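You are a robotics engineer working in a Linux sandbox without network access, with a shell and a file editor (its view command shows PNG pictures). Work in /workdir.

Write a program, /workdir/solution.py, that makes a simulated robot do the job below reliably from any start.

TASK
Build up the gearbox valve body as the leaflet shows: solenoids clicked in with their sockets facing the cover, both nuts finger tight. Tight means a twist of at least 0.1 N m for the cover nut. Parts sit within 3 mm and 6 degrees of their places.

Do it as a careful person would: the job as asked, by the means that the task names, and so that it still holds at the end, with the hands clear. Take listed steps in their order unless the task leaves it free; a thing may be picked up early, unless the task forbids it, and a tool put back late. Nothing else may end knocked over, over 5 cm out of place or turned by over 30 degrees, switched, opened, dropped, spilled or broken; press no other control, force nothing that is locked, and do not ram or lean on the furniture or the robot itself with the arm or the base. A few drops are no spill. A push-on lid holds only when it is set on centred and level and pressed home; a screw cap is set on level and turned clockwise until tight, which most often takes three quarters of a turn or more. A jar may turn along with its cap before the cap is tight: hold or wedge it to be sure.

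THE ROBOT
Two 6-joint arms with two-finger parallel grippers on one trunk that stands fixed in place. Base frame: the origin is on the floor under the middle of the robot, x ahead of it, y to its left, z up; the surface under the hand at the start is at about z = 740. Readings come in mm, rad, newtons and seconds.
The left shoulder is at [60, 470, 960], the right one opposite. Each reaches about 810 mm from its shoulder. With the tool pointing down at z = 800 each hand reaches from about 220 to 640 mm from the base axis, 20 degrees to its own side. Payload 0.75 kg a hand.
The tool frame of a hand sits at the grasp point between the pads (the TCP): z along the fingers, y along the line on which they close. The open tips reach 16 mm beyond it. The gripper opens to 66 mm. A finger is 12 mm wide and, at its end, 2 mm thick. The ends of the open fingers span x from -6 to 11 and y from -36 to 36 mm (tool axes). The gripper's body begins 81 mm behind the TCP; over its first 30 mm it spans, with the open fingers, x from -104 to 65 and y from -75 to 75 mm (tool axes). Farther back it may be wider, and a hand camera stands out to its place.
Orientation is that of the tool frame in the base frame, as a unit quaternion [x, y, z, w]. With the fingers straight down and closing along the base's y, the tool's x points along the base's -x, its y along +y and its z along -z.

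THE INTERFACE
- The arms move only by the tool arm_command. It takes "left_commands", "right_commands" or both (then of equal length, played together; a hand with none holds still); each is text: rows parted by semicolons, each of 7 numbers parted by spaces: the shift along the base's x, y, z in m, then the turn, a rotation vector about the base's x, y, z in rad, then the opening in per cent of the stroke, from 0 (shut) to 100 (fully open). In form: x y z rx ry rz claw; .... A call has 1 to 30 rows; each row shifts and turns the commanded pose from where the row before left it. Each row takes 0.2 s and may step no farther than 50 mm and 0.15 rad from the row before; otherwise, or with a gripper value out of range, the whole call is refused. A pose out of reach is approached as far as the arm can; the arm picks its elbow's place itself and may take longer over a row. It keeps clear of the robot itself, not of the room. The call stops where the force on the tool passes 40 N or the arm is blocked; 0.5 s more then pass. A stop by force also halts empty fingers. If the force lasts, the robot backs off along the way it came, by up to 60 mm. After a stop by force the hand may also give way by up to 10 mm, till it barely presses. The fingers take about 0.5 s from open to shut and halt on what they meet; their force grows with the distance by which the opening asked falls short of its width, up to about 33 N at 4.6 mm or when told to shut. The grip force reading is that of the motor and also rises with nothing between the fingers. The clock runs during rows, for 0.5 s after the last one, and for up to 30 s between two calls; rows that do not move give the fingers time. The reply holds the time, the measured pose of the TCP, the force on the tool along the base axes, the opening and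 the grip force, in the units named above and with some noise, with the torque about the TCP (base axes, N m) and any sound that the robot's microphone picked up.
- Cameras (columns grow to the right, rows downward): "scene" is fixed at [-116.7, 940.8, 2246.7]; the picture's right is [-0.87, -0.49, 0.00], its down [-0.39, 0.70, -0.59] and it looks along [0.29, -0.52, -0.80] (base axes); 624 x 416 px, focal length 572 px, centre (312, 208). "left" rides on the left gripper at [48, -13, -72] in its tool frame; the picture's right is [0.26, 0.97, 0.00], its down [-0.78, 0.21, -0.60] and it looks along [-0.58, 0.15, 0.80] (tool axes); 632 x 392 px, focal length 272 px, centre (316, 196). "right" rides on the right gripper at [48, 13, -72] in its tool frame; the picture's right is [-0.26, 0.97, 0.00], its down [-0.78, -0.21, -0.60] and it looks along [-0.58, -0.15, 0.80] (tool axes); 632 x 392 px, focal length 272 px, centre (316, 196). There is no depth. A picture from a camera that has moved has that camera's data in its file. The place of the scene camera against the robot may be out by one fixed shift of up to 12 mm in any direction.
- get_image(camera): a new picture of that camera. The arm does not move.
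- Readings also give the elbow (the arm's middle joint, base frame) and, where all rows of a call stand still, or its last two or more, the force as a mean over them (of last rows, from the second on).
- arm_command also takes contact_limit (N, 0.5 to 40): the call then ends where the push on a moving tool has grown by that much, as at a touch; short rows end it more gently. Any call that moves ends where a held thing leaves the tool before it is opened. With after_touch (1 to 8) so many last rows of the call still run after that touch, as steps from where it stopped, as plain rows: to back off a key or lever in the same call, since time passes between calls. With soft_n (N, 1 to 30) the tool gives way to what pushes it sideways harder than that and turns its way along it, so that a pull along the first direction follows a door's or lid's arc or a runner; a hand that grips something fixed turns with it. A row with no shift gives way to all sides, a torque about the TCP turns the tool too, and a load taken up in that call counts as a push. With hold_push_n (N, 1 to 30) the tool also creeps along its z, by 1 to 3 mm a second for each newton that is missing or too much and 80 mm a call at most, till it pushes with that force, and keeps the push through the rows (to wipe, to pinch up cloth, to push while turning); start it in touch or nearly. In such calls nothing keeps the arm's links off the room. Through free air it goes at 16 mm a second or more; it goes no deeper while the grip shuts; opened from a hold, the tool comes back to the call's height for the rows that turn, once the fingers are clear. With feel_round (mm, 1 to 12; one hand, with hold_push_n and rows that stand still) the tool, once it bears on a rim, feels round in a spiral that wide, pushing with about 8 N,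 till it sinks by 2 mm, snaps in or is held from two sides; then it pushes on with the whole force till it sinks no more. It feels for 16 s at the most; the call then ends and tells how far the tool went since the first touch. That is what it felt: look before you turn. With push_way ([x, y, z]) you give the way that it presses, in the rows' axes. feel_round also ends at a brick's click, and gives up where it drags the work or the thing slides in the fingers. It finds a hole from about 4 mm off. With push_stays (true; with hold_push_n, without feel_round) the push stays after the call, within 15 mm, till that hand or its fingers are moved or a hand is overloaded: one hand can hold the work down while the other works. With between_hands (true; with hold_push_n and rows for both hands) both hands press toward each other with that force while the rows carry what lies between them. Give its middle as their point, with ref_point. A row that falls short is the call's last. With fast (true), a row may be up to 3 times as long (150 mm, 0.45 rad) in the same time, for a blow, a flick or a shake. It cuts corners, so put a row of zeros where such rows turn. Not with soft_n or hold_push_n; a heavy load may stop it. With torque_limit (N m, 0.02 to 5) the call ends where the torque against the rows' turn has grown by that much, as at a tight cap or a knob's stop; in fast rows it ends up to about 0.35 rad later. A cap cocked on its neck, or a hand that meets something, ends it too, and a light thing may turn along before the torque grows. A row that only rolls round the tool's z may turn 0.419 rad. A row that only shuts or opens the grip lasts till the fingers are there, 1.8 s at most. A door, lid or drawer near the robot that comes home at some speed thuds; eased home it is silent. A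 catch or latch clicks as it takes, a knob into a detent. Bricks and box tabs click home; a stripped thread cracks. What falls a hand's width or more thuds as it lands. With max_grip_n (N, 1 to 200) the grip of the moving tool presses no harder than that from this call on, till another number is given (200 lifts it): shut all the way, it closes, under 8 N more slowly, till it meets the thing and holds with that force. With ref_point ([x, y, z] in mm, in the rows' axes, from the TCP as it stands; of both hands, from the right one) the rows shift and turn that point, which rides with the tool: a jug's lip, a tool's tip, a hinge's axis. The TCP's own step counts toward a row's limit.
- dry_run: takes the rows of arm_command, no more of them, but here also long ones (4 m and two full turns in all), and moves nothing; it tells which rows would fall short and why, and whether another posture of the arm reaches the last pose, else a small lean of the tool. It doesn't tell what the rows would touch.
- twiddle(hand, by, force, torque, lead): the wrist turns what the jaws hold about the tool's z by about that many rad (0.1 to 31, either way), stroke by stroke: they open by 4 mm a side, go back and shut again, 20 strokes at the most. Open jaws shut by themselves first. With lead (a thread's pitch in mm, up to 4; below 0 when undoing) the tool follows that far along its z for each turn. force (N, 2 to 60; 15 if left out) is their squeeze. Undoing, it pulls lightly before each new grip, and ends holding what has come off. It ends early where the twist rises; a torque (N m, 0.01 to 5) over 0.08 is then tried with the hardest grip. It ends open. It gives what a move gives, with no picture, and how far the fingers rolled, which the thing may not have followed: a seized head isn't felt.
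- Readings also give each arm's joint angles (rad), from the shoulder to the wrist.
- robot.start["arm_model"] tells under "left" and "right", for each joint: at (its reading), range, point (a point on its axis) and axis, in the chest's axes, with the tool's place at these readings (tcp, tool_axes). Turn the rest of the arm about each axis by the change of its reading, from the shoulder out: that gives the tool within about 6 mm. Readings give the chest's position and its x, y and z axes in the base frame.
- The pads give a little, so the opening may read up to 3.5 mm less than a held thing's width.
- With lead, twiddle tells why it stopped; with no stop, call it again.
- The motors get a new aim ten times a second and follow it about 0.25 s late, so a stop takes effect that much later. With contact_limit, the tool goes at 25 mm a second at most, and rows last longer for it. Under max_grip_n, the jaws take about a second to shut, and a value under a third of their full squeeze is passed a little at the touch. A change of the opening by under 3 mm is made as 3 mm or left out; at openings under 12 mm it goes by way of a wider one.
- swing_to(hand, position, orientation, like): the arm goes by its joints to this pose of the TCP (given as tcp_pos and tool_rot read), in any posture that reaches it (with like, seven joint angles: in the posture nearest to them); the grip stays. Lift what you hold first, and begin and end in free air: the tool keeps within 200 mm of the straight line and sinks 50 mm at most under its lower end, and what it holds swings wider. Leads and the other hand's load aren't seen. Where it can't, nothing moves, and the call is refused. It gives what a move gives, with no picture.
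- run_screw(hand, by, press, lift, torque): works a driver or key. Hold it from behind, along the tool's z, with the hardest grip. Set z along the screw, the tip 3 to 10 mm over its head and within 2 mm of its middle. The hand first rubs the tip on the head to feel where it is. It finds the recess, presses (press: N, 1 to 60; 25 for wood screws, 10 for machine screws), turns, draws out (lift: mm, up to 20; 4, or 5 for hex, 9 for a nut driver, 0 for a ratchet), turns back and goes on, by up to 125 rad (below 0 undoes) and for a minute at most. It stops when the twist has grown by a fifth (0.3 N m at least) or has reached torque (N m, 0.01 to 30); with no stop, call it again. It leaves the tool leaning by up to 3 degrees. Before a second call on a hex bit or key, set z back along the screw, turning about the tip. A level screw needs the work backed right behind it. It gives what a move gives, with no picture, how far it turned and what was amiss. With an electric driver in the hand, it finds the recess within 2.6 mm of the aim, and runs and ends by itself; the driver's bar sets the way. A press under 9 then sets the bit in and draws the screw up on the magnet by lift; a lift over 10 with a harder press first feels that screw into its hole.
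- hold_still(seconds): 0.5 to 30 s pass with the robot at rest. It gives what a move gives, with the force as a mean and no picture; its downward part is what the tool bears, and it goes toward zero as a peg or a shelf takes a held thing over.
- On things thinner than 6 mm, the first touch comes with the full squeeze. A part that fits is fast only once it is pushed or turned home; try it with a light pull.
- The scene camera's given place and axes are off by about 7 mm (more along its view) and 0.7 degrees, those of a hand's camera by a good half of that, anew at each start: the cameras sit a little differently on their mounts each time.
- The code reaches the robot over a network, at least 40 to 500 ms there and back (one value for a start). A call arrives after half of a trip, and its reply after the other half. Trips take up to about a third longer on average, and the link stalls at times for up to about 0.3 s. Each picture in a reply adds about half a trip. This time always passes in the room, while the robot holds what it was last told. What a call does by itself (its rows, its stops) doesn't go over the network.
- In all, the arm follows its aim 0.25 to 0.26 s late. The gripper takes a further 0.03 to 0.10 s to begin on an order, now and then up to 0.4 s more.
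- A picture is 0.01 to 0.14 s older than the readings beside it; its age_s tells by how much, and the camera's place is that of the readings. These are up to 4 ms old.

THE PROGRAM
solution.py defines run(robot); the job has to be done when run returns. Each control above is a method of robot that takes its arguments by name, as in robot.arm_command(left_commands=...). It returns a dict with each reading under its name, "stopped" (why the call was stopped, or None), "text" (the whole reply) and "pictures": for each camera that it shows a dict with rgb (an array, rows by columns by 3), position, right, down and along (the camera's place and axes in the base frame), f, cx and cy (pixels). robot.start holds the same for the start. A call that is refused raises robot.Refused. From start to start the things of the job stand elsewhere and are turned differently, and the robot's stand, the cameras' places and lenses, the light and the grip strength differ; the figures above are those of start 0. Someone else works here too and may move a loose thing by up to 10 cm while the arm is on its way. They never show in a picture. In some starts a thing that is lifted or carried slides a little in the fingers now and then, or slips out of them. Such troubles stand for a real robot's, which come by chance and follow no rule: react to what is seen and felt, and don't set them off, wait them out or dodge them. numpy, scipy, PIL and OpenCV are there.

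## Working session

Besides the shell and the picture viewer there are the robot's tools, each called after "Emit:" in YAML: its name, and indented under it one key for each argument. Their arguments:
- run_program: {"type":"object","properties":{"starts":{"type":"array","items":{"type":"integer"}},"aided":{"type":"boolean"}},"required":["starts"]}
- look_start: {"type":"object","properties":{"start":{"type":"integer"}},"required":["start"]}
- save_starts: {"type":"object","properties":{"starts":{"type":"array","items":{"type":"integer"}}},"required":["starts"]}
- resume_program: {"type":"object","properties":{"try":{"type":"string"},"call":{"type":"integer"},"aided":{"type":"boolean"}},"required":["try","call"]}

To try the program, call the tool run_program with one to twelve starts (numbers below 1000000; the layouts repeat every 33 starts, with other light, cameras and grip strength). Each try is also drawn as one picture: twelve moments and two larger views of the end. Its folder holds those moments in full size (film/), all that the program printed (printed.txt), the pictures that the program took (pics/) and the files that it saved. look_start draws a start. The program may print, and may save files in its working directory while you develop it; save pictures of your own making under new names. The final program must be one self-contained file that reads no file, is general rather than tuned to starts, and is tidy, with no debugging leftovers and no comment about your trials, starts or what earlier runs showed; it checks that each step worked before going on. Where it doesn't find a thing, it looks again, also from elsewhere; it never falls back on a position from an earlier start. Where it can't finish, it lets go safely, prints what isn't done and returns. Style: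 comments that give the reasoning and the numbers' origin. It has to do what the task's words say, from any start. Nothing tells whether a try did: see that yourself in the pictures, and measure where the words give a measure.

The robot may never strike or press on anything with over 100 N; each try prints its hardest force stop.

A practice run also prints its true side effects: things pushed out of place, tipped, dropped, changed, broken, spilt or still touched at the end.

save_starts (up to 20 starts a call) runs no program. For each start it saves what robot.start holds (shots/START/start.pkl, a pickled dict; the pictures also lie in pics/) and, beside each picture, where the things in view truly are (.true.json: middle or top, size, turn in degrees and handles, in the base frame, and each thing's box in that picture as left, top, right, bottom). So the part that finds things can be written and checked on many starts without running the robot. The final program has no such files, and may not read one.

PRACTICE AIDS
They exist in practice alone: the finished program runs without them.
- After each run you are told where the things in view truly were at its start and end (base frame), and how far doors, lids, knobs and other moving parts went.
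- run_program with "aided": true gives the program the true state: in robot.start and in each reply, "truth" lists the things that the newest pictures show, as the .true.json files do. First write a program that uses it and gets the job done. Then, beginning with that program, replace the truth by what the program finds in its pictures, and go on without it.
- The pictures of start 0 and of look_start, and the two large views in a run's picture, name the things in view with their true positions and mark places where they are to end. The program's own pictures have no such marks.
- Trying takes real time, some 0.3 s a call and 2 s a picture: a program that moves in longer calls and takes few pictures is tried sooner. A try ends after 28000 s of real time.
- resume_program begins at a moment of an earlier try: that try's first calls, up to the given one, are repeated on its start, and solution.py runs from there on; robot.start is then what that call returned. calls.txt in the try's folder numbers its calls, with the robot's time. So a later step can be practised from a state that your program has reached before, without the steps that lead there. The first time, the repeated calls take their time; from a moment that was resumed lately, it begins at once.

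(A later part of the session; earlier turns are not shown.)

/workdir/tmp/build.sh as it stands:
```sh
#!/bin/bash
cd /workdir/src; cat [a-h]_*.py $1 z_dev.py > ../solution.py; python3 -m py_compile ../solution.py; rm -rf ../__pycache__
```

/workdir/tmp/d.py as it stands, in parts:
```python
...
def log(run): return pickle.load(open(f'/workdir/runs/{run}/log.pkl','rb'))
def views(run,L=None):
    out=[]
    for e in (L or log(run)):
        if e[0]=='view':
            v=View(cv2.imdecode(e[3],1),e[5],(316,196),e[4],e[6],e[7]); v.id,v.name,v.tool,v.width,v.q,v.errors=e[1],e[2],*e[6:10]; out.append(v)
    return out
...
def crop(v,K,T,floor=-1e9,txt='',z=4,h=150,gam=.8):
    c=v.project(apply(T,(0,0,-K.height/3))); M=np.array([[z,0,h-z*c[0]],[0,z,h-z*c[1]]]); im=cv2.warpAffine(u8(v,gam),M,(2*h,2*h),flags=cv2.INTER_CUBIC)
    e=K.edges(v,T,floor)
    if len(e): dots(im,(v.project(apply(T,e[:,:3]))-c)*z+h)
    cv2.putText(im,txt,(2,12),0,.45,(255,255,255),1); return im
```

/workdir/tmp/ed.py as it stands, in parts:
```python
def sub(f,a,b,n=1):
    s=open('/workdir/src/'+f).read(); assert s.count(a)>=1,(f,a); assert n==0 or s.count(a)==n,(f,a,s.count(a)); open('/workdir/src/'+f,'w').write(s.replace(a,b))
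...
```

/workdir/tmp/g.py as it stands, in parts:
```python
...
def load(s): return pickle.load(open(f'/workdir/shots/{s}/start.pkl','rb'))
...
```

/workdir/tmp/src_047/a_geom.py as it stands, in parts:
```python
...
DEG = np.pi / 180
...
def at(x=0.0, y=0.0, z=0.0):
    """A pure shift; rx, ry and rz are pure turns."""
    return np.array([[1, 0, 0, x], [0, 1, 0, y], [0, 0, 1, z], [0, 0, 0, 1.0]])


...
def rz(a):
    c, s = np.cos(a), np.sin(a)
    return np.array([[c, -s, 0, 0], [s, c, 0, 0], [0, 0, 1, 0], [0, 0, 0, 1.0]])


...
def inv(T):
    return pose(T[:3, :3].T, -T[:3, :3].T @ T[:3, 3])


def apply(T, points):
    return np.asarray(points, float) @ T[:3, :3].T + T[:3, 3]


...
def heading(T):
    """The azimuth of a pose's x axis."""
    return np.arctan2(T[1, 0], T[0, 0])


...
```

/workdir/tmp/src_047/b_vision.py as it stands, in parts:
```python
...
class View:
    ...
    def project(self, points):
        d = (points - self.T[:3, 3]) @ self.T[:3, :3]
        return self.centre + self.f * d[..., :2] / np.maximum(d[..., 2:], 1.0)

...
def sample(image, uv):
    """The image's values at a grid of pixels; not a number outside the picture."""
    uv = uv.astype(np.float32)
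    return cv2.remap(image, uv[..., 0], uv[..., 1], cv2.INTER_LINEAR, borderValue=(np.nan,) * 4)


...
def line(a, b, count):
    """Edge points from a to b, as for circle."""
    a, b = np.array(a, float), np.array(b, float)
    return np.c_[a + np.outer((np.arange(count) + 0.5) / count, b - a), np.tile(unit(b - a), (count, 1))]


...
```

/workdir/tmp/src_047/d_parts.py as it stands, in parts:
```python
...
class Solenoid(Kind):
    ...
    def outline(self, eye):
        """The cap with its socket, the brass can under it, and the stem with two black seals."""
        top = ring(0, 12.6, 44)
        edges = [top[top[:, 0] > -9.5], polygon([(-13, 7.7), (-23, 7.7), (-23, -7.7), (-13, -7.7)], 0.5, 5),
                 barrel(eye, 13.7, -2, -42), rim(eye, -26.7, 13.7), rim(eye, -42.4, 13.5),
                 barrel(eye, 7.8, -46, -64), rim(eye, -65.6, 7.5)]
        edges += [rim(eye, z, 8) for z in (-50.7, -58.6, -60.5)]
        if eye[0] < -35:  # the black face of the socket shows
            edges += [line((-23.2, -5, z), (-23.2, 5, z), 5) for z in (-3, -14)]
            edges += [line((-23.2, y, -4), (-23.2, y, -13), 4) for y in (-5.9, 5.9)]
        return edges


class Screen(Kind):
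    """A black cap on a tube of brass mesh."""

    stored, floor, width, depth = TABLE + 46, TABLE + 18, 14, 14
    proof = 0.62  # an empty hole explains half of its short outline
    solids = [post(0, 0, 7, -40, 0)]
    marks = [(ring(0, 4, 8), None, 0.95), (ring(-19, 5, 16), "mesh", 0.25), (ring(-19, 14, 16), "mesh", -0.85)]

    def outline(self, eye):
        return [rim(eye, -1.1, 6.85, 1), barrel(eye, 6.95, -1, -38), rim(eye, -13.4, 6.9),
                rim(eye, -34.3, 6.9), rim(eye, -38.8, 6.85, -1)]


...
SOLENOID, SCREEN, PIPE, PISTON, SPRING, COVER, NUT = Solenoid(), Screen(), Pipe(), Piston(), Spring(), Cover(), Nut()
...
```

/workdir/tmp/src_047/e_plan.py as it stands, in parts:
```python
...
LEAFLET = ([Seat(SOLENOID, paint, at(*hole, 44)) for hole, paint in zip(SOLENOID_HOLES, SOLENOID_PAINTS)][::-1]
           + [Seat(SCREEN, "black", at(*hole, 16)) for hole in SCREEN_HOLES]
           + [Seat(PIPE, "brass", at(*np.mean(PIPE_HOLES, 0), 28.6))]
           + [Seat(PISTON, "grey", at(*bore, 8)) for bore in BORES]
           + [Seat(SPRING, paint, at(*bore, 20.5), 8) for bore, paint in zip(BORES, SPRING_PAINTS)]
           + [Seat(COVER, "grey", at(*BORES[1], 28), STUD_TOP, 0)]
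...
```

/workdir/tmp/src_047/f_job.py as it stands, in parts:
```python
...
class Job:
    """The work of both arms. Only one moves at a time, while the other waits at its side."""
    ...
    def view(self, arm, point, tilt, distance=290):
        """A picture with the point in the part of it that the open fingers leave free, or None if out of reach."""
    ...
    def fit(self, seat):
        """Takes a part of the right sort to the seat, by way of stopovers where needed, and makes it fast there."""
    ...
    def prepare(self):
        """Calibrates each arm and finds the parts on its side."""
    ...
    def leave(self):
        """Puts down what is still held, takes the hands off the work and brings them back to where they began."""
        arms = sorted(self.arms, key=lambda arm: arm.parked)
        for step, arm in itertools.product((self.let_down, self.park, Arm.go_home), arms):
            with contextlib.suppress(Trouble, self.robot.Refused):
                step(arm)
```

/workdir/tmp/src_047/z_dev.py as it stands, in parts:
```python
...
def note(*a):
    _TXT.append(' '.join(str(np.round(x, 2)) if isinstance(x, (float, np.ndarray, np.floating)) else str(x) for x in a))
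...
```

Emit:
run_program:
  starts: [97,3]
  aided: true

```text
start 97: the program ran to its end; ended at 592 s after 446 calls; force stops 0; side effects: none; picture: runs/048_start97/film.png
truly, at the start (base frame, mm): accumulator piston middle [548.0, -168.0, 752.0], turned -101.0 degrees; coil spring middle [399.0, -203.0, 762.0], turned -66.0 degrees; accumulator piston middle [653.0, -99.0, 752.0], turned -77.0 degrees; coil spring middle [419.0, -249.0, 762.0], turned -66.0 degrees; accumulator piston middle [566.0, -304.0, 752.0], turned -63.0 degrees; coil spring middle [378.0, -158.0, 762.0], turned -66.0 degrees; oil screen middle [326.0, -165.0, 766.0], turned -66.0 degrees; oil screen middle [343.0, -201.0, 766.0], turned -66.0 degrees; feed pipe middle [370.0, -262.0, 772.0], turned -66.0 degrees; accumulator cover middle [694.0, 347.0, 755.0], turned -85.0 degrees; shift solenoid middle [530.0, 451.0, 781.0], turned -95.0 degrees; shift solenoid middle [526.0, 401.0, 781.0], turned -95.0 degrees; shift solenoid middle [522.0, 351.0, 781.0], turned -95.0 degrees; shift solenoid middle [467.0, 456.0, 781.0], turned -95.0 degrees; shift solenoid middle [462.0, 406.0, 781.0], turned -95.0 degrees; shift solenoid middle [458.0, 357.0, 781.0], turned -95.0 degrees
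truly, at the end (base frame, mm): accumulator piston middle [548.0, -168.0, 752.0], turned -101.0 degrees; coil spring middle [399.0, -203.0, 762.0], turned -66.0 degrees; accumulator piston middle [653.0, -99.0, 752.0], turned -77.0 degrees; coil spring middle [419.0, -249.0, 762.0], turned -66.0 degrees; accumulator piston middle [566.0, -304.0, 752.0], turned -63.0 degrees; coil spring middle [378.0, -158.0, 762.0], turned -66.0 degrees; oil screen middle [326.0, -165.0, 766.0], turned -66.0 degrees; oil screen middle [343.0, -201.0, 766.0], turned -66.0 degrees; feed pipe middle [370.0, -262.0, 772.0], turned -66.0 degrees; accumulator cover middle [694.0, 347.0, 755.0], turned -85.0 degrees; shift solenoid middle [537.0, 17.0, 803.0], turned -96.0 degrees; shift solenoid middle [537.0, 185.0, 803.0], turned -90.0 degrees; shift solenoid middle [537.0, 59.0, 803.0], turned -90.0 degrees; shift solenoid middle [538.0, -26.0, 803.0], turned -76.0 degrees; shift solenoid middle [537.0, 144.0, 803.0], turned -100.0 degrees; shift solenoid middle [537.0, 101.0, 803.0], turned -85.0 degrees
solenoid orange ok
solenoid blue ok
solenoid green ok
solenoid yellow ok
solenoid yellow ok
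solenoid blue ok

start 3: the program ran to its end; ended at 616 s after 486 calls; force stops 0; side effects: none; picture: runs/048_start3/film.png
truly, at the start (base frame, mm): accumulator piston middle [646.0, -98.0, 752.0], turned -65.0 degrees; coil spring middle [396.0, -149.0, 762.0], turned -68.0 degrees; accumulator piston middle [556.0, -108.0, 752.0], turned -91.0 degrees; coil spring middle [415.0, -196.0, 762.0], turned -68.0 degrees; accumulator piston middle [501.0, -317.0, 752.0], turned -82.0 degrees; coil spring middle [377.0, -103.0, 762.0], turned -68.0 degrees; oil screen middle [325.0, -108.0, 766.0], turned -68.0 degrees; oil screen middle [340.0, -145.0, 766.0], turned -68.0 degrees; feed pipe middle [365.0, -207.0, 772.0], turned -68.0 degrees; accumulator cover middle [617.0, 391.0, 755.0], turned -97.0 degrees; shift solenoid middle [525.0, 393.0, 781.0], turned -127.0 degrees; shift solenoid middle [494.0, 354.0, 781.0], turned -127.0 degrees; shift solenoid middle [464.0, 314.0, 781.0], turned -127.0 degrees; shift solenoid middle [474.0, 432.0, 781.0], turned -127.0 degrees; shift solenoid middle [443.0, 393.0, 781.0], turned -127.0 degrees; shift solenoid middle [413.0, 353.0, 781.0], turned -127.0 degrees
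truly, at the end (base frame, mm): accumulator piston middle [646.0, -98.0, 752.0], turned -65.0 degrees; coil spring middle [396.0, -149.0, 762.0], turned -68.0 degrees; accumulator piston middle [556.0, -108.0, 752.0], turned -91.0 degrees; coil spring middle [415.0, -196.0, 762.0], turned -68.0 degrees; accumulator piston middle [501.0, -317.0, 752.0], turned -82.0 degrees; coil spring middle [377.0, -103.0, 762.0], turned -68.0 degrees; oil screen middle [325.0, -108.0, 766.0], turned -68.0 degrees; oil screen middle [340.0, -145.0, 766.0], turned -68.0 degrees; feed pipe middle [365.0, -207.0, 772.0], turned -68.0 degrees; accumulator cover middle [617.0, 391.0, 755.0], turned -97.0 degrees; shift solenoid middle [537.0, 16.0, 803.0], turned -82.0 degrees; shift solenoid middle [537.0, 185.0, 803.0], turned -91.0 degrees; shift solenoid middle [537.0, 59.0, 803.0], turned -86.0 degrees; shift solenoid middle [538.0, -26.0, 803.0], turned -76.0 degrees; shift solenoid middle [537.0, 101.0, 803.0], turned -96.0 degrees; shift solenoid middle [537.0, 144.0, 803.0], turned -101.0 degrees
solenoid orange ok
solenoid blue ok
solenoid green ok
solenoid yellow ok
solenoid yellow ok
solenoid blue ok
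```

```bash
cd /workdir; cp tmp/solution_047.py solution.py; for d in runs/048_*; do echo == $d; grep "^AL\|FAILED" $d/notes.txt | cut -c1-170; done; tail -3 $d/notes.txt | cut -c1-500
```

```text
== runs/048_start3
AL skew 14
AL snapped True
AL seen 0 -1.53 [] 161
AL skew 8
AL snapped True
AL seen 0 8.51 [] 207
AL twisted [-0.26  1.43 -0.08 -1.35  0.38  2.58] [ 6.6 -8.8 -1.4] [0.5, 0.27, 0.73] 26.8
AL seen 1 8.17 [] 227
AL twisted [ 0.67  1.04 -0.17 -1.21  0.28  2.38] [  7.7 -10.5  -2.8] [0.48, 0.09, 0.71] 26.8
AL seen 2 8.24 [] 242
AL skew 5
AL snapped True
AL seen 0 4.29 [] 286
AL twisted [ 0.14  0.45  0.23 -0.97  0.34  2.84] [ 7.  -7.8 -1.5] [0.29, 0.03, 0.53] 26.4
AL seen 1 4.02 [] 296
AL twisted [ 0.68  0.31  1.24 -1.04 -0.01  2.81] [ 2.5 -2.3 -0.8] [0.13, -0.11, 0.53] 26.4
AL seen 2 4.23 [] 307
AL skew -6
AL snapped True
AL seen 0 -5.78 [] 334
AL twisted [ 1.   -0.36  0.62  0.66 -0.69 -3.15] [-4.5  6.  -0.2] [-0.32, 0.05, -0.6] 26.4
AL seen 1 -5.62 [] 344
AL twisted [ 0.63 -0.37 -0.68  0.97 -0.27 -3.2 ] [-4.9  4.8 -0.7] [-0.35, 0.03, -0.6] 26.4
AL seen 2 -5.69 [] 354
AL skew -10
AL snapped True
AL seen 0 -9.67 [] 403
AL twisted [ 1.17 -0.7   0.23  0.5  -0.09 -2.96] [ 2.1 -0.9  7.1] [0.15, 0.25, -0.48] 26.4
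AL seen 1 -9.2 [] 414
AL twisted [ 1.82 -0.48  0.26  0.52  0.05 -3.05] [-1.   2.5  4.6] [0.01, 0.13, -0.5] 26.4
AL seen 2 -9.04 [] 424
AL skew 0
AL snapped True
AL seen 0 -0.46 [] 483
== runs/048_start97
AL skew 14
AL snapped True
AL seen 0 0.81 [] 96
AL skew -6
AL snapped True
AL seen 0 -5.86 [] 126
AL twisted [-0.8   0.11 -2.24  0.51  0.14 -0.66] [-9.3  9.9 -0.5] [-0.34, 0.1, -0.26] 26.4
AL seen 1 -5.74 [] 137
AL twisted [-0.47  0.1   0.15  0.31 -0.06 -1.07] [-8.7  9.2  0.2] [-0.14, 0.0, -0.27] 26.4
AL seen 2 -5.67 [] 146
AL skew 8
AL snapped True
AL seen 0 -0.29 [] 306
AL skew 5
AL snapped True
AL seen 0 4.55 [] 334
AL twisted [ 0.82 -0.    0.09 -0.79  0.    2.88] [ 5.3 -4.8  0.1] [0.0, -0.04, 0.39] 26.4
AL seen 1 4.56 [] 344
AL twisted [-0.83  0.33 -0.2  -0.8  -0.11  2.71] [ 4.1 -4.5 -4.8] [0.04, -0.08, 0.4] 26.4
AL seen 2 4.53 [] 353
AL skew -10
AL snapped True
AL seen 0 -9.71 [] 382
AL twisted [ 1.55 -0.62 -0.61  0.07 -0.41 -2.58] [-3.4  3.2  8.4] [0.14, 0.19, -0.37] 26.7
AL seen 1 -9.61 [] 396
AL twisted [ 1.9  -0.63  2.85  0.34 -0.66 -3.11] [-2.8  3.6  2.7] [0.05, 0.04, -0.47] 26.7
AL seen 2 -9.62 [] 416
AL skew 0
AL snapped True
AL seen 0 -0.01 [] 443
AL seen 0 -0.01 [] 443
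[{'name': 'accumulator piston', 'centre': [548.0, -168.0, 752.0], 'size': [30.0, 30.0, 24.0], 'yaw': -101.0, 'tilt': 0, 'foot_top_z': [740.0, 764.0]}, {'name': 'coil spring', 'centre': [399.0, -203.0, 762.0], 'size': [18.0, 18.0, 32.0], 'yaw': -66.0, 'tilt': 0, 'foot_top_z': [746.0, 778.0]}, {'name': 'accumulator piston', 'centre': [653.0, -99.0, 752.0], 'size': [30.0, 30.0, 24.0], 'yaw': -77.0, 'tilt': 0, 'foot_top_z': [740.0, 764.0]}, {'name': 'coil spring', 'centre': [419.0, -249.0, 762.0], '
cpu 41.13
```

```bash
cd /workdir; cat > src/xw.py <<'E'
def run(robot):
    job = Job(robot); bench = job.bench
    job.prepare()
    for seat in LEAFLET[:6]:
        try: job.fit(seat)
        except Trouble as t: print(seat.kind.name, seat.paint, t); note('FAILED', t); break
    job.leave()
E
grep -n "def check_hold" -A16 src/f_job.py; cat tmp/d.py; tmp/build.sh xw.py
```

```text
230:    def check_hold(self, arm, view):
231-        """Looks whether the part has slid in the fingers."""
232-        kind, T, pads = arm.part.kind, view.tool @ arm.hold, (arm.part.kind.pad, 0, 11)
233-        rolls = 0.03 * (kind is PIPE)  # its bar can roll between the pads
234-        still = kind.track(view, T, slack(T, view.tool, pads, (0.6, 0.4, 0.6), (0.004 + rolls / 2, 0.012, 0.015)))
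235-        slid = kind.track(view, T, slack(T, view.tool, pads, (3, 0.4, 4), (0.004 + 3 * rolls, 0.08, 0.03)))
236-        note('    hold', view.id, still.hits, still.share, gap(arm.hold, inv(view.tool) @ still.T) * [1, 1, 1, 57, 57, 57], slid.hits, slid.share, gap(arm.hold, inv(view.tool) @ slid.T) * [1, 1, 1, 57, 57, 57])
237-        LOG.append(('hold', view.id, kind.name, T, still.T, slid.T))
238-        if slid.share > max(0.6, still.share + 0.12):
239-            arm.hold = inv(view.tool) @ slid.T
240-        elif still.share > 0.55:
241-            arm.hold = inv(view.tool) @ still.T
242-
243-    def let_go(self, arm, T, floor):
244-        """Leaves the part at T. The fingers open by 4 mm a side only, so as not to meet its neighbours."""
245-        part, arm.part = arm.part, None
246-        part.T, part.floor = T, floor
import sys,pickle,time,glob
for _f in sorted(glob.glob('/workdir/src/[a-h]_*.py')): exec(compile(open(_f).read(),_f,'exec'))
np.set_printoptions(suppress=True,linewidth=200,precision=2)
from v import grid,plot
def log(run): return pickle.load(open(f'/workdir/runs/{run}/log.pkl','rb'))
def views(run,L=None):
    out=[]
    for e in (L or log(run)):
        if e[0]=='view':
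            v=View(cv2.imdecode(e[3],1),e[5],(316,196),e[4],e[6],e[7]); v.id,v.name,v.tool,v.width,v.q,v.errors=e[1],e[2],*e[6:10]; out.append(v)
    return out
def u8(v,gam=1): return (255*(np.clip(v.rgb,0,255)/255)**gam).astype(np.uint8)
def lab(im,t): im=np.ascontiguousarray(im); cv2.putText(im,str(t),(4,im.shape[0]-6),0,.6,(0,255,0),2); return im
def dots(im,uv,s=1,c=(0,255,0)):
    for p in uv:
        if np.isfinite(p).all() and abs(p).max()<5000: cv2.circle(im,tuple(np.round(((p+.5)*s-.5)*8).astype(int)),6,c,-1,cv2.LINE_AA,3)
def balance(V):
    for name in ('left','right'):
        g=np.stack(np.meshgrid(np.arange(-15,35,5.),np.arange(-60,120,5.)),-1).reshape(-1,2); P=np.c_[g,0*g[:,0]]
        c=np.vstack([sample(v.rgb,v.project(P)[None])[0] for v in V[:16] if v.name==name]); c=c[np.isfinite(c[:,0])]; c=c[c.sum(1)>np.percentile(c.sum(1),50)]
        w=np.median(c/c.mean(1,keepdims=True),0).astype(np.float32)
        for v in V:
            if v.name==name: v.rgb=v.rgb/w
    return V
def crop(v,K,T,floor=-1e9,txt='',z=4,h=150,gam=.8):
    c=v.project(apply(T,(0,0,-K.height/3))); M=np.array([[z,0,h-z*c[0]],[0,z,h-z*c[1]]]); im=cv2.warpAffine(u8(v,gam),M,(2*h,2*h),flags=cv2.INTER_CUBIC)
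    e=K.edges(v,T,floor)
    if len(e): dots(im,(v.project(apply(T,e[:,:3]))-c)*z+h)
    cv2.putText(im,txt,(2,12),0,.45,(255,255,255),1); return im
```

Emit:
run_program:
  starts: [97]
  aided: true

```text
start 97: the program ran to its end; ended at 407 s after 287 calls; force stops 0; side effects: none; picture: runs/049_start97/film.png
truly, at the start (base frame, mm): accumulator piston middle [548.0, -168.0, 752.0], turned -101.0 degrees; coil spring middle [399.0, -203.0, 762.0], turned -66.0 degrees; accumulator piston middle [653.0, -99.0, 752.0], turned -77.0 degrees; coil spring middle [419.0, -249.0, 762.0], turned -66.0 degrees; accumulator piston middle [566.0, -304.0, 752.0], turned -63.0 degrees; coil spring middle [378.0, -158.0, 762.0], turned -66.0 degrees; oil screen middle [326.0, -165.0, 766.0], turned -66.0 degrees; oil screen middle [343.0, -201.0, 766.0], turned -66.0 degrees; feed pipe middle [370.0, -262.0, 772.0], turned -66.0 degrees; accumulator cover middle [694.0, 347.0, 755.0], turned -85.0 degrees; shift solenoid middle [530.0, 451.0, 781.0], turned -95.0 degrees; shift solenoid middle [526.0, 401.0, 781.0], turned -95.0 degrees; shift solenoid middle [522.0, 351.0, 781.0], turned -95.0 degrees; shift solenoid middle [467.0, 456.0, 781.0], turned -95.0 degrees; shift solenoid middle [462.0, 406.0, 781.0], turned -95.0 degrees; shift solenoid middle [458.0, 357.0, 781.0], turned -95.0 degrees
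truly, at the end (base frame, mm): accumulator piston middle [548.0, -168.0, 752.0], turned -101.0 degrees; coil spring middle [399.0, -203.0, 762.0], turned -66.0 degrees; accumulator piston middle [653.0, -99.0, 752.0], turned -77.0 degrees; coil spring middle [419.0, -249.0, 762.0], turned -66.0 degrees; accumulator piston middle [566.0, -304.0, 752.0], turned -63.0 degrees; coil spring middle [378.0, -158.0, 762.0], turned -66.0 degrees; oil screen middle [326.0, -165.0, 766.0], turned -66.0 degrees; oil screen middle [343.0, -201.0, 766.0], turned -66.0 degrees; feed pipe middle [370.0, -262.0, 772.0], turned -66.0 degrees; accumulator cover middle [694.0, 347.0, 755.0], turned -85.0 degrees; shift solenoid middle [537.0, 17.0, 803.0], turned -94.0 degrees; shift solenoid middle [537.0, 185.0, 803.0], turned -91.0 degrees; shift solenoid middle [537.0, 59.0, 803.0], turned -90.0 degrees; shift solenoid middle [537.0, -25.0, 803.0], turned -90.0 degrees; shift solenoid middle [537.0, 143.0, 803.0], turned -90.0 degrees; shift solenoid middle [537.0, 101.0, 803.0], turned -90.0 degrees
```

```bash
cd /workdir; cp tmp/solution_047.py solution.py; grep -v "^  #" runs/049_start97/notes.txt | tail -60 | cut -c1-170
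```

```text
    hold 206 100 0.75 [-0.06  0.02  0.05 -0.02  0.09 -0.06] 101 0.75 [-0.07  0.02  0.07 -0.02  0.1  -0.06]
    foot [ 0.32 -1.4  -1.39] -1.35
    body 95 0.89 [-0.95  0.03 -0.1  -0.02  0.1  -0.01]
    hold 208 114 0.82 [-0.12 -0.02  0.   -0.04  0.84  0.02] 113 0.81 [-0.15 -0.03  0.02 -0.05  0.89  0.04]
    over 1.2 [ 0.05  0.76 -0.9  -0.12 -0.07  0.04] 544.1
    inside [ 2.04 -0.63 -0.8  -0.21 -0.78  0.1 ] [-1.   0.1  5.9]
    hold 218 102 0.73 [-0.1  -0.03  0.05 -0.15  0.32 -0.07] 101 0.72 [-0.12 -0.03  0.08 -0.15  0.37 -0.08]
    foot [ 3.15  0.41 -0.83] -0.8
    body 87 0.93 [-0.75  0.03 -0.02 -0.03  0.11  0.05]
    hold 220 116 0.82 [-0.02  0.    0.01 -0.05  0.08 -0.08] 114 0.81 [-0.02  0.01  0.02 -0.07  0.09 -0.11]
    over 1.2 [ 0.03 -0.88  0.33 -0.13 -0.17 -0.06] 541.86
    inside [ 0.36 -0.01 -6.39 -0.15  0.09 -0.04] [ 1.9 -0.2  0.8]
    hold 225 100 0.71 [-0.01  0.01 -0.01 -0.04  0.05 -0.04] 100 0.71 [-0.01  0.01 -0.   -0.02  0.01 -0.05]
    foot [-0.97 -0.31 -6.37] -6.39
      slide 15.62 3.62 0.0 [-0.22 -0.18  4.89] [ 1.  -0.6  1.4]
      slide 4.89 0.0 0.0 [-0.08 -0.2   1.18] [-1.   0.4  0.3]
    down [-0.08 -0.2   1.18  0.1   0.24 -0.08] [-1.   0.4  0.3]
    press 5.6 [ 0.14 -0.36  0.69  0.04 -0.11  0.13] [ 0.8 -0.4 13.2] 26.4
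    press 11.2 [ 0.1  -0.48  0.45 -0.06 -0.09 -0.01] [-1.8  1.2 14.1] 26.4
    press 16.8 [-0.46 -0.45 -0.97  0.16 -0.01  0.13] [-2.9  1.7 17.8] 26.4
solenoid blue left  [ 49.9 105. ] [-10.  10.   0.   0.] 2.26 0.0 0.0 call 233  
  pick 235 77 0.78 0.78 [-1.12  0.52  0.43  0.03  0.17 -1.98]
    at [-0.3   0.95 -0.84  0.12  0.21 -0.16]
    width 26.4 [-0.42 -0.05 -0.87  0.01  0.22 -0.29]
      slide 0.0 12.0 0.0 [-1.58  0.55  9.08] [ 0.4 -0.1 -6.8]
ASTRAY it slipped out of the fingers
    body 51 1.0 [-0.77 -0.01 -0.3  -0.03  0.05  0.02]
    misfit 245 24 0.22 [0.05 0.05 0.09] [ 0.61 -2.62 14.16  2.66  2.66 -3.25] 2.26
    leaning 247 25 False
    body 8 0.4 [-0.82 -0.08 -0.47 -0.05  0.04  0.09]
    misfit 249 76 0.78 [0.78 0.78 0.61] [-0.4   0.25  0.87 -0.1   1.1   0.83] 0.55
solenoid blue left  [ 49.9 105. ] [10.  0.  0.  0.] 2.4 0.0 0.0 call 249  
  pick 251 58 0.65 0.65 [-0.06 -1.14  0.34 -0.01  0.01  0.07]
  pick 251 58 0.65 0.62 [-0.05 -1.14  0.32 -0.01  0.01  0.08]
  pick 251 62 0.7 0.63 [-0.02 -1.16  0.29 -0.02  0.02 -0.29]
    at [-0.05 -1.07  0.1   0.19  0.   -0.07]
    width 26.4 [ 0.81 -0.42  0.26  0.07 -0.1  -0.07]
      slide 0.0 12.0 0.0 [-1.33  0.04  9.61] [-0.3 -0.1 -5.3]
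      slide 9.61 21.61 0.0 [-1.12  0.43 19.21] [ 0.8  1.  -5.8]
      slide 19.21 25.48 0.0 [-1.38  0.37 24.45] [ 0.4  0.  -4.4]
    body 55 0.76 [-0.86 -0.57 -0.22  0.01  0.07 -0.03]
    hold 263 67 0.62 [-0.01 -0.36  1.29 -0.15  0.02 -0.68] 65 0.56 [-0.03 -0.39  0.74 -0.06  4.34 -0.56]
    over 0 [-0.62  0.33 -0.43 -0.01  0.11  0.09] 561.0
    inside [ 2.27  1.61  0.22 -0.42 -0.6   0.46] [ 2.  -0.6 14.5]
    hold 268 62 0.56 [-0.06  0.14  0.14 -0.02  1.14  0.73] 78 0.67 [-1.4   0.14  1.27 -0.17  3.76  0.59]
    foot [1.7  1.05 0.05] 0.22
    body 50 0.76 [-0.82 -0.32  0.18  0.05  0.04 -0.05]
    hold 270 63 0.56 [-0.04 -0.   -0.1  -0.05  1.07 -0.13] 78 0.67 [-1.08 -0.1   0.58 -0.17  3.79  0.68]
    over 0 [ 0.35 -0.38  1.37 -0.11 -0.16  0.17] 554.98
    inside [-0.4  -1.11 -5.95 -0.24 -0.14 -0.2 ] [ 1.9 -1.   1.1]
    hold 275 74 0.64 [-0.61  0.04  0.44 -0.12  0.71  0.39] 77 0.66 [-1.35  0.02  1.27 -0.18  1.66  0.81]
    foot [-0.46 -1.2  -6.37] -5.95
      slide 15.58 3.58 0.0 [-1.36 -1.    4.74] [ 2.  -3.   1.5]
      slide 4.74 0.0 0.0 [-1.41 -0.67  1.51] [ 2.6 -1.8  4.1]
    down [-1.41 -0.67  1.51 -0.22 -0.23 -0.11] [ 2.6 -1.8  4.1]
    press 5.6 [-1.42 -0.56  1.31 -0.23 -0.12 -0.11] [-2.2  1.1  6.3] 26.4
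    press 11.2 [-1.33 -0.67  1.01 -0.24 -0.13  0.13] [ 1.9 -1.4 12.4] 26.4
    press 16.8 [-1.09 -0.88  0.55 -0.09 -0.35  0.  ] [ 0.6 -1.  17.7] 26.4
    press 22.4 [-0.82 -0.78 -0.46 -0.1  -0.22 -0.11] [-2.3  0.3 20.1] 26.4
cpu 35.21
```

```bash
cd /workdir; grep -v "^  #" runs/049_start97/notes.txt | awk '/^solenoid blue/{n++} /^solenoid green/{exit} n==1' | cut -c1-170; cd tmp; cat > y1.py <<'E'
from d import *
import os
rows=[]
for d in sorted(glob.glob('/workdir/runs/0[2-5]*/log.pkl')):
    run=d.split('/')[-2]; L=log(run)
    calls={e[1]:e for e in L if e[0]=='call'}
    holds=[e for e in L if e[0]=='hold' and e[2]=='solenoid']
    aided=any('truth' in c[4] for c in calls.values())
    if holds: print(run,len(holds),aided,end='; ')
E
python3 y1.py
```

```text
solenoid blue left  [ 49.9 -63. ] [-20.  25.   0.   0.] 7.18 0.0 0.0 call 90  
  pick 92 85 0.8 0.8 [-0.49  0.04 -1.37 -0.12  0.08 -2.37]
    at [ 0.49  0.4   0.43  0.16 -0.   -0.09]
    width 26.7 [ 0.59 -0.11  0.14 -0.   -0.09 -0.13]
      slide 0.0 12.0 0.0 [-2.14  0.42  8.08] [ 0.9  0.8 -5.8]
      slide 8.08 20.08 0.0 [-2.15  0.59 15.94] [ 0.6  0.8 -4.5]
      slide 15.94 27.94 0.0 [-1.94  0.29 23.89] [ 0.2  0.1 -5. ]
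      slide 23.89 28.63 0.0 [-0.26  0.13 26.11] [ 3.2 -0.3 -4.3]
      slide 26.11 28.63 0.0 [-0.26  0.13 26.11] [ 2.7  0.7 -3.7]
      slide 26.11 28.63 5.0 [ 0.22  0.36 30.52] [-0.1  0.  -5.5]
    body 74 0.88 [ 0.12 -0.55 -0.52 -0.01 -0.12 -0.08]
    hold 106 125 0.8 [ 0.25 -0.08  0.72  0.19 -1.71 -0.18] 125 0.8 [ 0.23 -0.06  0.84  0.2  -1.77 -0.15]
    over 0 [ 0.8  -0.9   2.03 -0.35 -0.19  0.05] 584.68
    inside [ 0.16 -0.3  -5.51 -0.31 -0.32  0.17] [ 1.9 -1.3  0.8]
    hold 114 114 0.73 [-0.13 -0.04  0.05  0.01  0.75  0.63] 113 0.72 [-0.17 -0.05  0.09  0.03  0.88  0.72]
    foot [-0.08 -0.19 -5.5 ] -5.51
      slide 16.5 4.5 0.0 [-0.55  0.09  4.47] [ 4.6 -2.4  0.2]
      slide 4.47 0.0 0.0 [-0.17  0.05  2.  ] [ 0.1 -1.8 -0.4]
    down [-0.17  0.05  2.   -0.1  -0.25  0.19] [ 0.1 -1.8 -0.4]
    press 5.6 [-0.58 -0.16  0.6  -0.1  -0.25  0.17] [ 2.7 -1.9  8.2] 26.4
    press 11.2 [-0.64 -0.22  0.21 -0.3  -0.33 -0.14] [ 6.  -5.5 12.9] 26.4
    press 16.8 [-0.81 -0.26  0.06 -0.19 -0.11  0.14] [ 2.8 -4.2 15. ] 26.4
    press 22.4 [-0.23 -0.71 -0.86 -0.36 -0.32  0.21] [10.  -9.8 16.5] 26.4
024_start26 28 True; 025_start27 2 True; 030_start27 18 True; 031_start28 12 False; 031_start33 14 False; 031_start37 2 False; 031_start39 20 False; 031_start42 14 False; 031_start7 24 False; 032_start1 11 True; 032_start12 8 True; 032_start5 9 True; 033_start43 18 False; 033_start45 16 False; 033_start46 14 False; 033_start51 14 False; 033_start53 22 False; 034_start56 16 False; 034_start57 20 False; 034_start60 20 False; 034_start62 16 False; 034_start65 14 False; 034_start66 14 False; 035_start73 20 False; 035_start74 16 False; 035_start79 14 False; 046_start10 7 False; 046_start3 5 False; 046_start4 8 False; 046_start6 8 False; 046_start8 10 False; 046_start9 7 False; 048_start3 36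 True; 048_start97 34 True; 049_start97 20 True; 
```

```bash
cd /workdir/tmp; cat > y1.py <<'E'
from d import *
for run in ['049_start97','024_start26','030_start27','032_start1','032_start12','032_start5','048_start3','048_start97']:
    L=log(run); calls={e[1]:e for e in L if e[0]=='call'}
    V={e[1]:e for e in L if e[0]=='view'}
    out=[]
    for e in L:
        if e[0]=='hold' and e[2]=='solenoid':
            r=calls[e[1]][4]; name=V[e[1]][2]; tcp=np.array(r[name+'_tcp_pos'])
            c=[t for t in r.get('truth',[]) if t['name']=='shift solenoid']
            if not c: continue
            err=V[e[1]][9]; base=at(*err[12:15])@rz(err[15])@at(-490,-30,-792); p=apply(inv(base)@e[4],(-4.5,0,-33))
            t=min(c,key=lambda t:np.linalg.norm(np.array(t['centre'])-p))
            if np.linalg.norm(np.array(t['centre'])-p)>15: continue
            out.append('%d:%+.0f/%+.1f/%+.1f/%+.1f'%(e[1],t['yaw']+90,*(heading(T)/DEG for T in e[3:6])))
    print(run,'  '.join(out))
L=log('049_start97')
for e in L:
    if e[0]=='call' and 90<=e[1]<=126 and 'truth' in e[4]:
        c=[t for t in e[4]['truth'] if t['name']=='shift solenoid' and abs(t['centre'][1]-17)<12]
        print(e[1],e[2],[(t['centre'],t['yaw'],t['tilt']) for t in c], 'snap' in e[4]['text'])
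E
python3 y1.py
```

```text
Traceback (most recent call last):
  File "/workdir/tmp/y1.py", line 8, in <module>
    r=calls[e[1]][4]; name=V[e[1]][2]; tcp=np.array(r[name+'_tcp_pos'])
                                                    ~^^^^^^^^^^^^^^^^^
KeyError: 'left_tcp_pos'
```

```bash
cd /workdir/tmp; sed -i 's/; tcp=np.array(r\[name+._tcp_pos.\])//' y1.py; python3 y1.py
```

```text
049_start97 75:-1/-0.2/-0.6/-0.7  81:-1/-0.2/-0.4/-0.5  106:-5/-0.5/-0.4/-0.4  114:-5/+0.2/-0.4/-0.5  142:+0/+0.2/-0.1/-0.1  164:+0/-0.2/-0.0/+0.1  171:+0/-0.3/-0.2/-0.1  206:+0/-0.1/-0.0/-0.0  208:+0/-0.0/-0.0/-0.1  218:+0/+0.1/+0.2/+0.2  220:+0/-0.0/+0.1/+0.1  225:+0/-0.0/+0.0/+0.0  263:+0/+0.0/+0.7/+0.6  268:-2/+0.5/-0.3/-0.2  270:-1/+0.0/+0.1/-0.7  275:-1/-0.2/-0.6/-1.0
024_start26 74:-1/+0.0/-0.4/-0.3  78:-1/-0.1/-0.7/-0.8  102:+0/+0.0/+0.0/+0.0  111:+0/-0.0/-0.2/-0.3  132:-1/+0.1/-0.9/-0.6  136:+0/-0.1/-0.1/+0.0  138:+0/+0.2/+0.1/+0.2  146:+0/-0.1/-0.2/-0.2  167:+0/+0.0/-0.1/-0.0  177:-1/-0.0/-0.4/-0.4  179:+0/+0.2/+0.1/+0.1  184:+0/+0.1/+0.1/+0.1  206:+1/-0.3/-0.4/+0.9  209:+0/-0.1/-0.1/-0.0  232:+0/+0.1/+0.4/+0.5  239:+0/+0.2/+0.3/+0.3  241:+0/-0.2/-0.2/-0.2  247:+0/+0.1/+0.1/+0.0  249:+0/+0.2/+0.2/+0.2  252:+0/+0.0/+0.0/-0.0  254:+0/+0.1/+0.1/+0.1  258:+0/-0.1/-0.1/-0.1  260:+0/-0.0/-0.0/+0.0  264:+0/-0.1/-0.2/-0.2  266:+0/-0.1/-0.1/-0.1  272:+0/-0.0/+0.0/+0.0  274:+0/+0.1/+0.0/+0.0  278:-1/-0.3/-0.3/-0.4
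030_start27 81:-6/-0.0/-0.1/-0.2  100:+0/-0.0/+0.2/+0.2  106:+1/-0.0/+0.5/+0.6  154:+0/-0.3/-0.2/-0.2  160:+0/+0.0/+0.1/+0.1  210:+1/+0.3/+1.0/+1.1  242:+0/-0.1/+0.1/+0.1  246:+0/-0.0/+0.0/+0.0  269:+1/-0.1/+0.4/-2.5  275:+0/-0.1/-0.3/-0.3  277:+0/-0.0/+0.1/+0.1  281:+0/-0.3/-0.2/-0.2
032_start1 116:+2/-0.3/-0.1/+0.0  120:+2/-0.1/+0.3/+0.3  218:+1/+0.0/+0.6/+0.7  225:+0/-0.2/-0.1/-0.1
032_start12 99:+10/-43.9/-65.7/-58.6  105:+9/-139.0/+90.7/+101.4  156:+1/-0.3/-0.8/-0.1  161:+1/-0.1/+0.9/+1.1
032_start5 141:+1/+0.4/+0.5/+0.5  152:-1/-0.1/-0.4/-0.2  226:-1/-0.2/-0.7/-0.7  236:+0/-0.0/+0.0/+0.1
048_start3 78:+14/+13.7/+13.5/+13.5  92:+14/+13.6/+13.6/+13.6  94:+14/+13.7/+13.7/+13.6  100:+14/+13.8/+13.6/+13.6  102:+15/+13.8/+13.8/+13.8  112:+14/+13.3/+13.3/+13.3  114:+14/+13.6/+13.7/+13.7  117:+13/+13.2/+13.0/+13.0  123:+14/+13.7/+13.6/+13.6  132:+14/+13.7/+13.7/+13.7  134:+14/+13.9/+13.9/+14.0  140:+14/+14.2/+14.3/+14.3  179:+7/+7.8/+7.5/+7.4  194:+8/+8.2/+8.1/+8.1
048_start97 74:+13/+13.8/+13.5/+13.5  87:+13/+13.6/+13.3/+13.3  112:-7/-6.0/-6.3/-6.4  118:-6/-5.9/-6.3/-6.4  278:-2/-0.5/-1.3/-1.8  289:-2/-0.3/-1.0/-1.1  291:-1/-0.3/-0.4/-0.5  297:-1/-0.0/-0.4/-0.5  321:+5/+4.6/+5.2/+5.2  325:+5/+4.9/+5.2/+5.0  367:-11/-10.5/-10.5/-10.4  374:-10/-10.1/-10.1/-10.1  430:+0/-0.3/-0.2/-0.0  434:+0/+0.1/+0.4/+0.5
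90 arm_command [] False
91 arm_command [] False
92 get_image [] False
93 arm_command [] False
94 arm_command [] False
95 arm_command [] False
96 arm_command [] False
97 arm_command [] False
98 arm_command [] False
99 arm_command [] False
100 arm_command [] False
101 arm_command [] False
102 arm_command [] False
103 arm_command [] False
104 arm_command [] False
105 arm_command [([535.0, 16.0, 829.0], -95.0, 2)] False
106 get_image [([535.0, 16.0, 829.0], -95.0, 2)] False
107 arm_command [([535.0, 19.0, 826.0], -95.0, 0)] False
108 arm_command [([538.0, 18.0, 829.0], -95.0, 1)] False
109 arm_command [([538.0, 18.0, 829.0], -95.0, 1)] False
110 arm_command [([535.0, 18.0, 825.0], -95.0, 0)] False
111 arm_command [([537.0, 18.0, 828.0], -95.0, 0)] False
112 arm_command [([538.0, 17.0, 831.0], -95.0, 1)] False
113 arm_command [([537.0, 18.0, 820.0], -95.0, 0)] False
114 get_image [([537.0, 18.0, 820.0], -95.0, 0)] False
115 arm_command [([537.0, 18.0, 808.0], -94.0, 0)] False
116 arm_command [([537.0, 17.0, 805.0], -94.0, 1)] False
117 arm_command [([537.0, 18.0, 804.0], -94.0, 1)] False
118 arm_command [([537.0, 18.0, 804.0], -94.0, 1)] False
119 arm_command [([537.0, 18.0, 804.0], -94.0, 1)] False
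120 arm_command [([537.0, 17.0, 803.0], -94.0, 0)] True
121 arm_command [([537.0, 17.0, 803.0], -94.0, 0)] False
122 arm_command [([537.0, 17.0, 803.0], -94.0, 0)] False
123 arm_command [([537.0, 17.0, 803.0], -94.0, 0)] False
124 arm_command [([537.0, 17.0, 803.0], -94.0, 0)] False
125 get_image [([537.0, 17.0, 803.0], -94.0, 0)] False
126 arm_command [([537.0, 17.0, 803.0], -94.0, 0)] False
```

```bash
cd /workdir/tmp; grep -v "^  #" ../runs/030_start27/notes.txt | awk '/^solenoid/{n++} n==1' | cut -c1-170 | head -14; cat > y2.py <<'E'
from d import *
D=[]
for run in ['049_start97','024_start26','030_start27','032_start1','032_start12','032_start5','048_start3','048_start97']+sys.argv[1:]:
    L=log(run); calls={e[1]:e for e in L if e[0]=='call'}
    V={e[1]:e for e in L if e[0]=='view'}
    for e in L:
        if e[0]=='hold' and e[2]=='solenoid' and e[3][2,2]>.9:
            r=calls[e[1]][4]
            c=[t for t in r.get('truth',[]) if t['name']=='shift solenoid']
            if not c: continue
            err=V[e[1]][9]; base=at(*err[12:15])@rz(err[15])@at(-490,-30,-792); p=apply(inv(base)@e[4],(-4.5,0,-33))
            t=min(c,key=lambda t:np.linalg.norm(np.array(t['centre'])-p))
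            if np.linalg.norm(np.array(t['centre'])-p)>15: continue
            D.append((run,V[e[1]],e[3:6],t['yaw']+90))
pickle.dump(D,open('y2.pkl','wb')); print(len(D))
ims=[]
for run,e,Ts,yaw in D:
    if (run,e[1]) in (('049_start97',106),('049_start97',114),('030_start27',81)):
        v=views(run,[e])[0]
        ims.append(np.vstack([crop(v,SOLENOID,Ts[1],0,str(e[1]),3,200),crop(v,SOLENOID,Ts[1]@rz(yaw*DEG),0,'true',3,200)]))
cv2.imwrite('a.png',np.hstack(ims)[...,::-1])
E
python3 y2.py
```

```text
solenoid orange left stop [49.9 21. ] [ 0. 45.  0.  0.] 18.57 0.0 0.0 call 60  
  pick 62 52 0.68 [0.68] [ 0.33 -1.07 -1.3   0.03  0.22  0.07]
    at [-0.45 -0.65  0.33 -0.36  0.22 -0.09]
    width 26.7 [-0.31 -0.16 -0.19 -0.06 -0.13  0.04]
      slide 0.0 12.0 0.0 [-1.58  0.53  8.79] [ 2.6 -2.3 -6.7]
      slide 8.79 20.79 0.0 [-2.54  0.77 16.67] [ 1.3 -1.6 -5.8]
      slide 16.67 27.71 0.0 [-2.23  1.58 23.68] [ 0.6 -0.6 -4.4]
      slide 23.68 27.71 0.0 [-1.15  0.95 24.85] [ 0.4 -1.3 -4. ]
      slide 24.85 27.71 5.0 [-0.28  1.3  26.8 ] [ 0.4 -0.2 -5.3]
    body 58 0.94 [-0.59 -0.93 -0.56 -0.12 -0.06 -0.1 ]
    hold 73 135 0.79 [ 0.74 -0.01  1.08  0.15 -2.04 -0.09] 135 0.79 [ 0.78  0.    1.06  0.15 -2.18 -0.08]
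    over 0 [ 0.19 -1.19  0.46 -0.31 -0.01  0.05] 579.54
    inside [-0.59 -0.2  -7.9  -0.22  0.02 -0.01] [ 0.3 -1.2 -0.3]
    hold 81 123 0.72 [-0.01  0.    0.06  0.09 -0.11  0.09] 123 0.72 [-0.01 -0.    0.06  0.09 -0.12  0.1 ]
94
```

View /workdir/tmp/a.png

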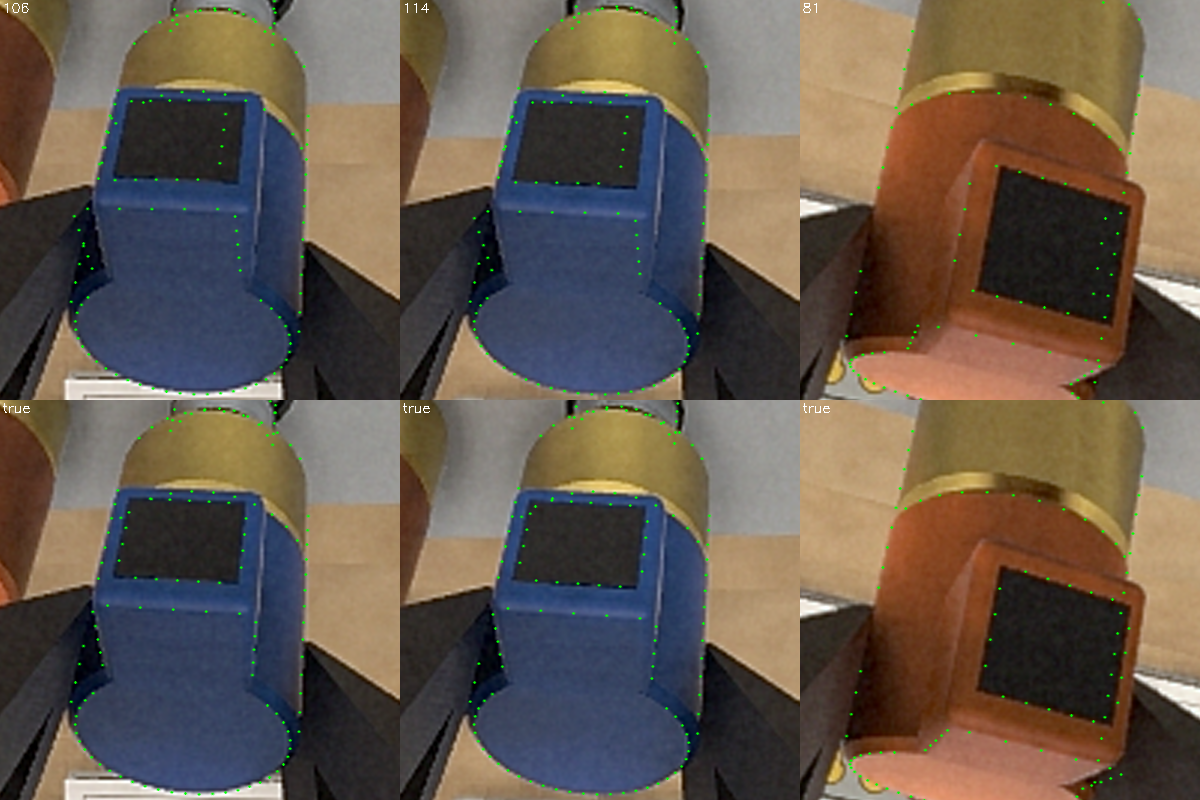

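```bash
cd /workdir/tmp; grep -n "^def spots" -A4 ../src/d_parts.py; cat > y3.py <<'E'
from d import *
def faced(view, T, dbg=False):
    turns = np.arange(-20, 20.1, 0.25) * DEG
    grid = [(-23.2, y, z) for y in (-6.7, 6.7, -5.1, 5.1, -2, 2) for z in (-5.5, -7.5, -9.5, -11.5)]
    uv = view.project(np.array([apply(T @ rz(turn), grid) for turn in turns]))
    colour = np.nan_to_num(np.ptp(sample(view.rgb, uv), axis=2)).reshape(-1, 6, 4).mean(2)
    if MODE==1: colour = np.nan_to_num(np.max(sample(view.rgb, uv), axis=2)).reshape(-1, 6, 4).mean(2)
    colour=np.sqrt(np.maximum(colour,0)) if SQ else colour
    score = colour[:, :2].mean(1) - colour[:, 2:].sum(1)/2
    if AVG:
        w=np.maximum(score-(score.max()-0.15*np.ptp(score)),0); t=(turns*w).sum()/w.sum()
    else: t=turns[score.argmax()]
    return T @ rz(t), colour[score.argmax()]
D=pickle.load(open('y2.pkl','rb'))
VV=[views(run,[e])[0] for run,e,_,_ in D]
for MODE,SQ,AVG in itertools.product((0,1),(0,1),(0,1)):
    E=[];C=[]
    for v,(run,e,Ts,yaw) in zip(VV,D):
        A,c=faced(v,Ts[1]); E.append((heading(A)/DEG-yaw,heading(Ts[1])/DEG-yaw,heading(faced(v,Ts[2])[0])/DEG-yaw)); C.append(c)
    E=np.array(E);C=np.array(C); print(MODE,SQ,AVG,E.mean(0),E.std(0),abs(E).max(0), (C[:,:2].min(1)/C[:,2:].max(1)).min())
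E
python3 y3.py
```

```text
92:def spots(*points):
93-    return np.array(points, float)
94-
95-
96-class Kind:
0 0 0 [0.09 0.16 0.07] [0.54 1.05 0.52] [2.3  5.86 2.32] 2.8231928
0 0 1 [0.05 0.16 0.01] [0.52 1.05 0.49] [2.18 5.86 2.19] 2.8231928
0 1 0 [0.03 0.16 0.01] [0.58 1.05 0.58] [2.3  5.86 2.36] 1.680236
0 1 1 [0.04 0.16 0.  ] [0.52 1.05 0.5 ] [2.19 5.86 2.2 ] 1.680236
1 0 0 [0.22 0.16 0.19] [0.63 1.05 0.67] [2.55 5.86 2.57] 2.5092056
1 0 1 [0.06 0.16 0.04] [0.49 1.05 0.5 ] [2.16 5.86 2.18] 2.5092056
1 1 0 [0.13 0.16 0.12] [0.62 1.05 0.66] [2.3  5.86 2.32] 1.5840472
1 1 1 [0.03 0.16 0.  ] [0.48 1.05 0.48] [2.17 5.86 2.18] 1.5840472
```

```bash
cd /workdir/tmp; python3 - <<'E'
from ed import sub
sub('d_parts.py', """            edges += [line((-23.2, y, -4), (-23.2, y, -13), 4) for y in (-5.9, 5.9)]
        return edges
""", """            edges += [line((-23.2, y, -4), (-23.2, y, -13), 4) for y in (-5.9, 5.9)]
        return edges

    @staticmethod
    def faced(view, T):
        \"\"\"T, turned about its axis to where the socket's black face shows in its coloured frame, if it does.

        The socket's edges lie only 2 mm apart, so a fit of the outline may take one for the next and be 5 degrees off.
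        \"\"\"
        poses = [T @ rz(turn) for turn in np.arange(-20, 20.1, 0.25) * DEG]
        points = list(itertools.product([-23.2], (-6.7, 6.7, -5.1, -2, 2, 5.1), (-5.5, -7.5, -9.5, -11.5)))
        rgb = sample(view.rgb, view.project(np.array([apply(A, points) for A in poses])))
        frame, face = np.split(np.nan_to_num(np.ptp(rgb, axis=2)).reshape(-1, 6, 4).mean(2), [2], 1)
        best = (frame.sum(1) - face.sum(1)).argmax()
        return poses[best] if frame[best].min() > 2 * face[best].max() + 5 else T
""")
E
cat > y4.py <<'E'
from d import *
D=pickle.load(open('y2.pkl','rb')); ims=[]; E=[]
for run,e,Ts,yaw in D:
    v=views(run,[e])[0]; A=SOLENOID.faced(v,Ts[1]); x=heading(A)/DEG-yaw; E.append(x)
    if A is Ts[1] or abs(x)>1.3: ims.append(crop(v,SOLENOID,A,0,'T %s %d %.1f %s'%(run[-7:],e[1],x,A is Ts[1]),2.5,125))
print(np.std(E),np.abs(E).max(),len(ims))
n=0;X=[]
for d in sorted(glob.glob('/workdir/runs/03[1345]*/log.pkl')+glob.glob('/workdir/runs/046*/log.pkl')):
    run=d.split('/')[-2]; L=log(run); V={e[1]:e for e in L if e[0]=='view'}
    for e in L:
        if e[0]=='hold' and e[2]=='solenoid' and e[3][2,2]>.7:
            v=views(run,[V[e[1]]])[0]; A=SOLENOID.faced(v,e[4]); x=heading(inv(e[4])@A)/DEG; n+=1; X.append(x)
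            if A is e[4] or abs(x)>1.8: ims.append(crop(v,SOLENOID,A,0,'%s %d %.1f %s'%(run[:4]+run[9:],e[1],x,A is e[4]),2.5,125))
print(n,len(ims),np.std(X))
ims=ims[:30]
while len(ims)%5: ims.append(0*ims[0])
cv2.imwrite('a.png',np.vstack([np.hstack(ims[i:i+5]) for i in range(0,len(ims),5)])[...,::-1])
E
python3 y4.py
```

```text
0.5352719611971589 2.303576465595178 4
365 12 0.5305828007607563
```

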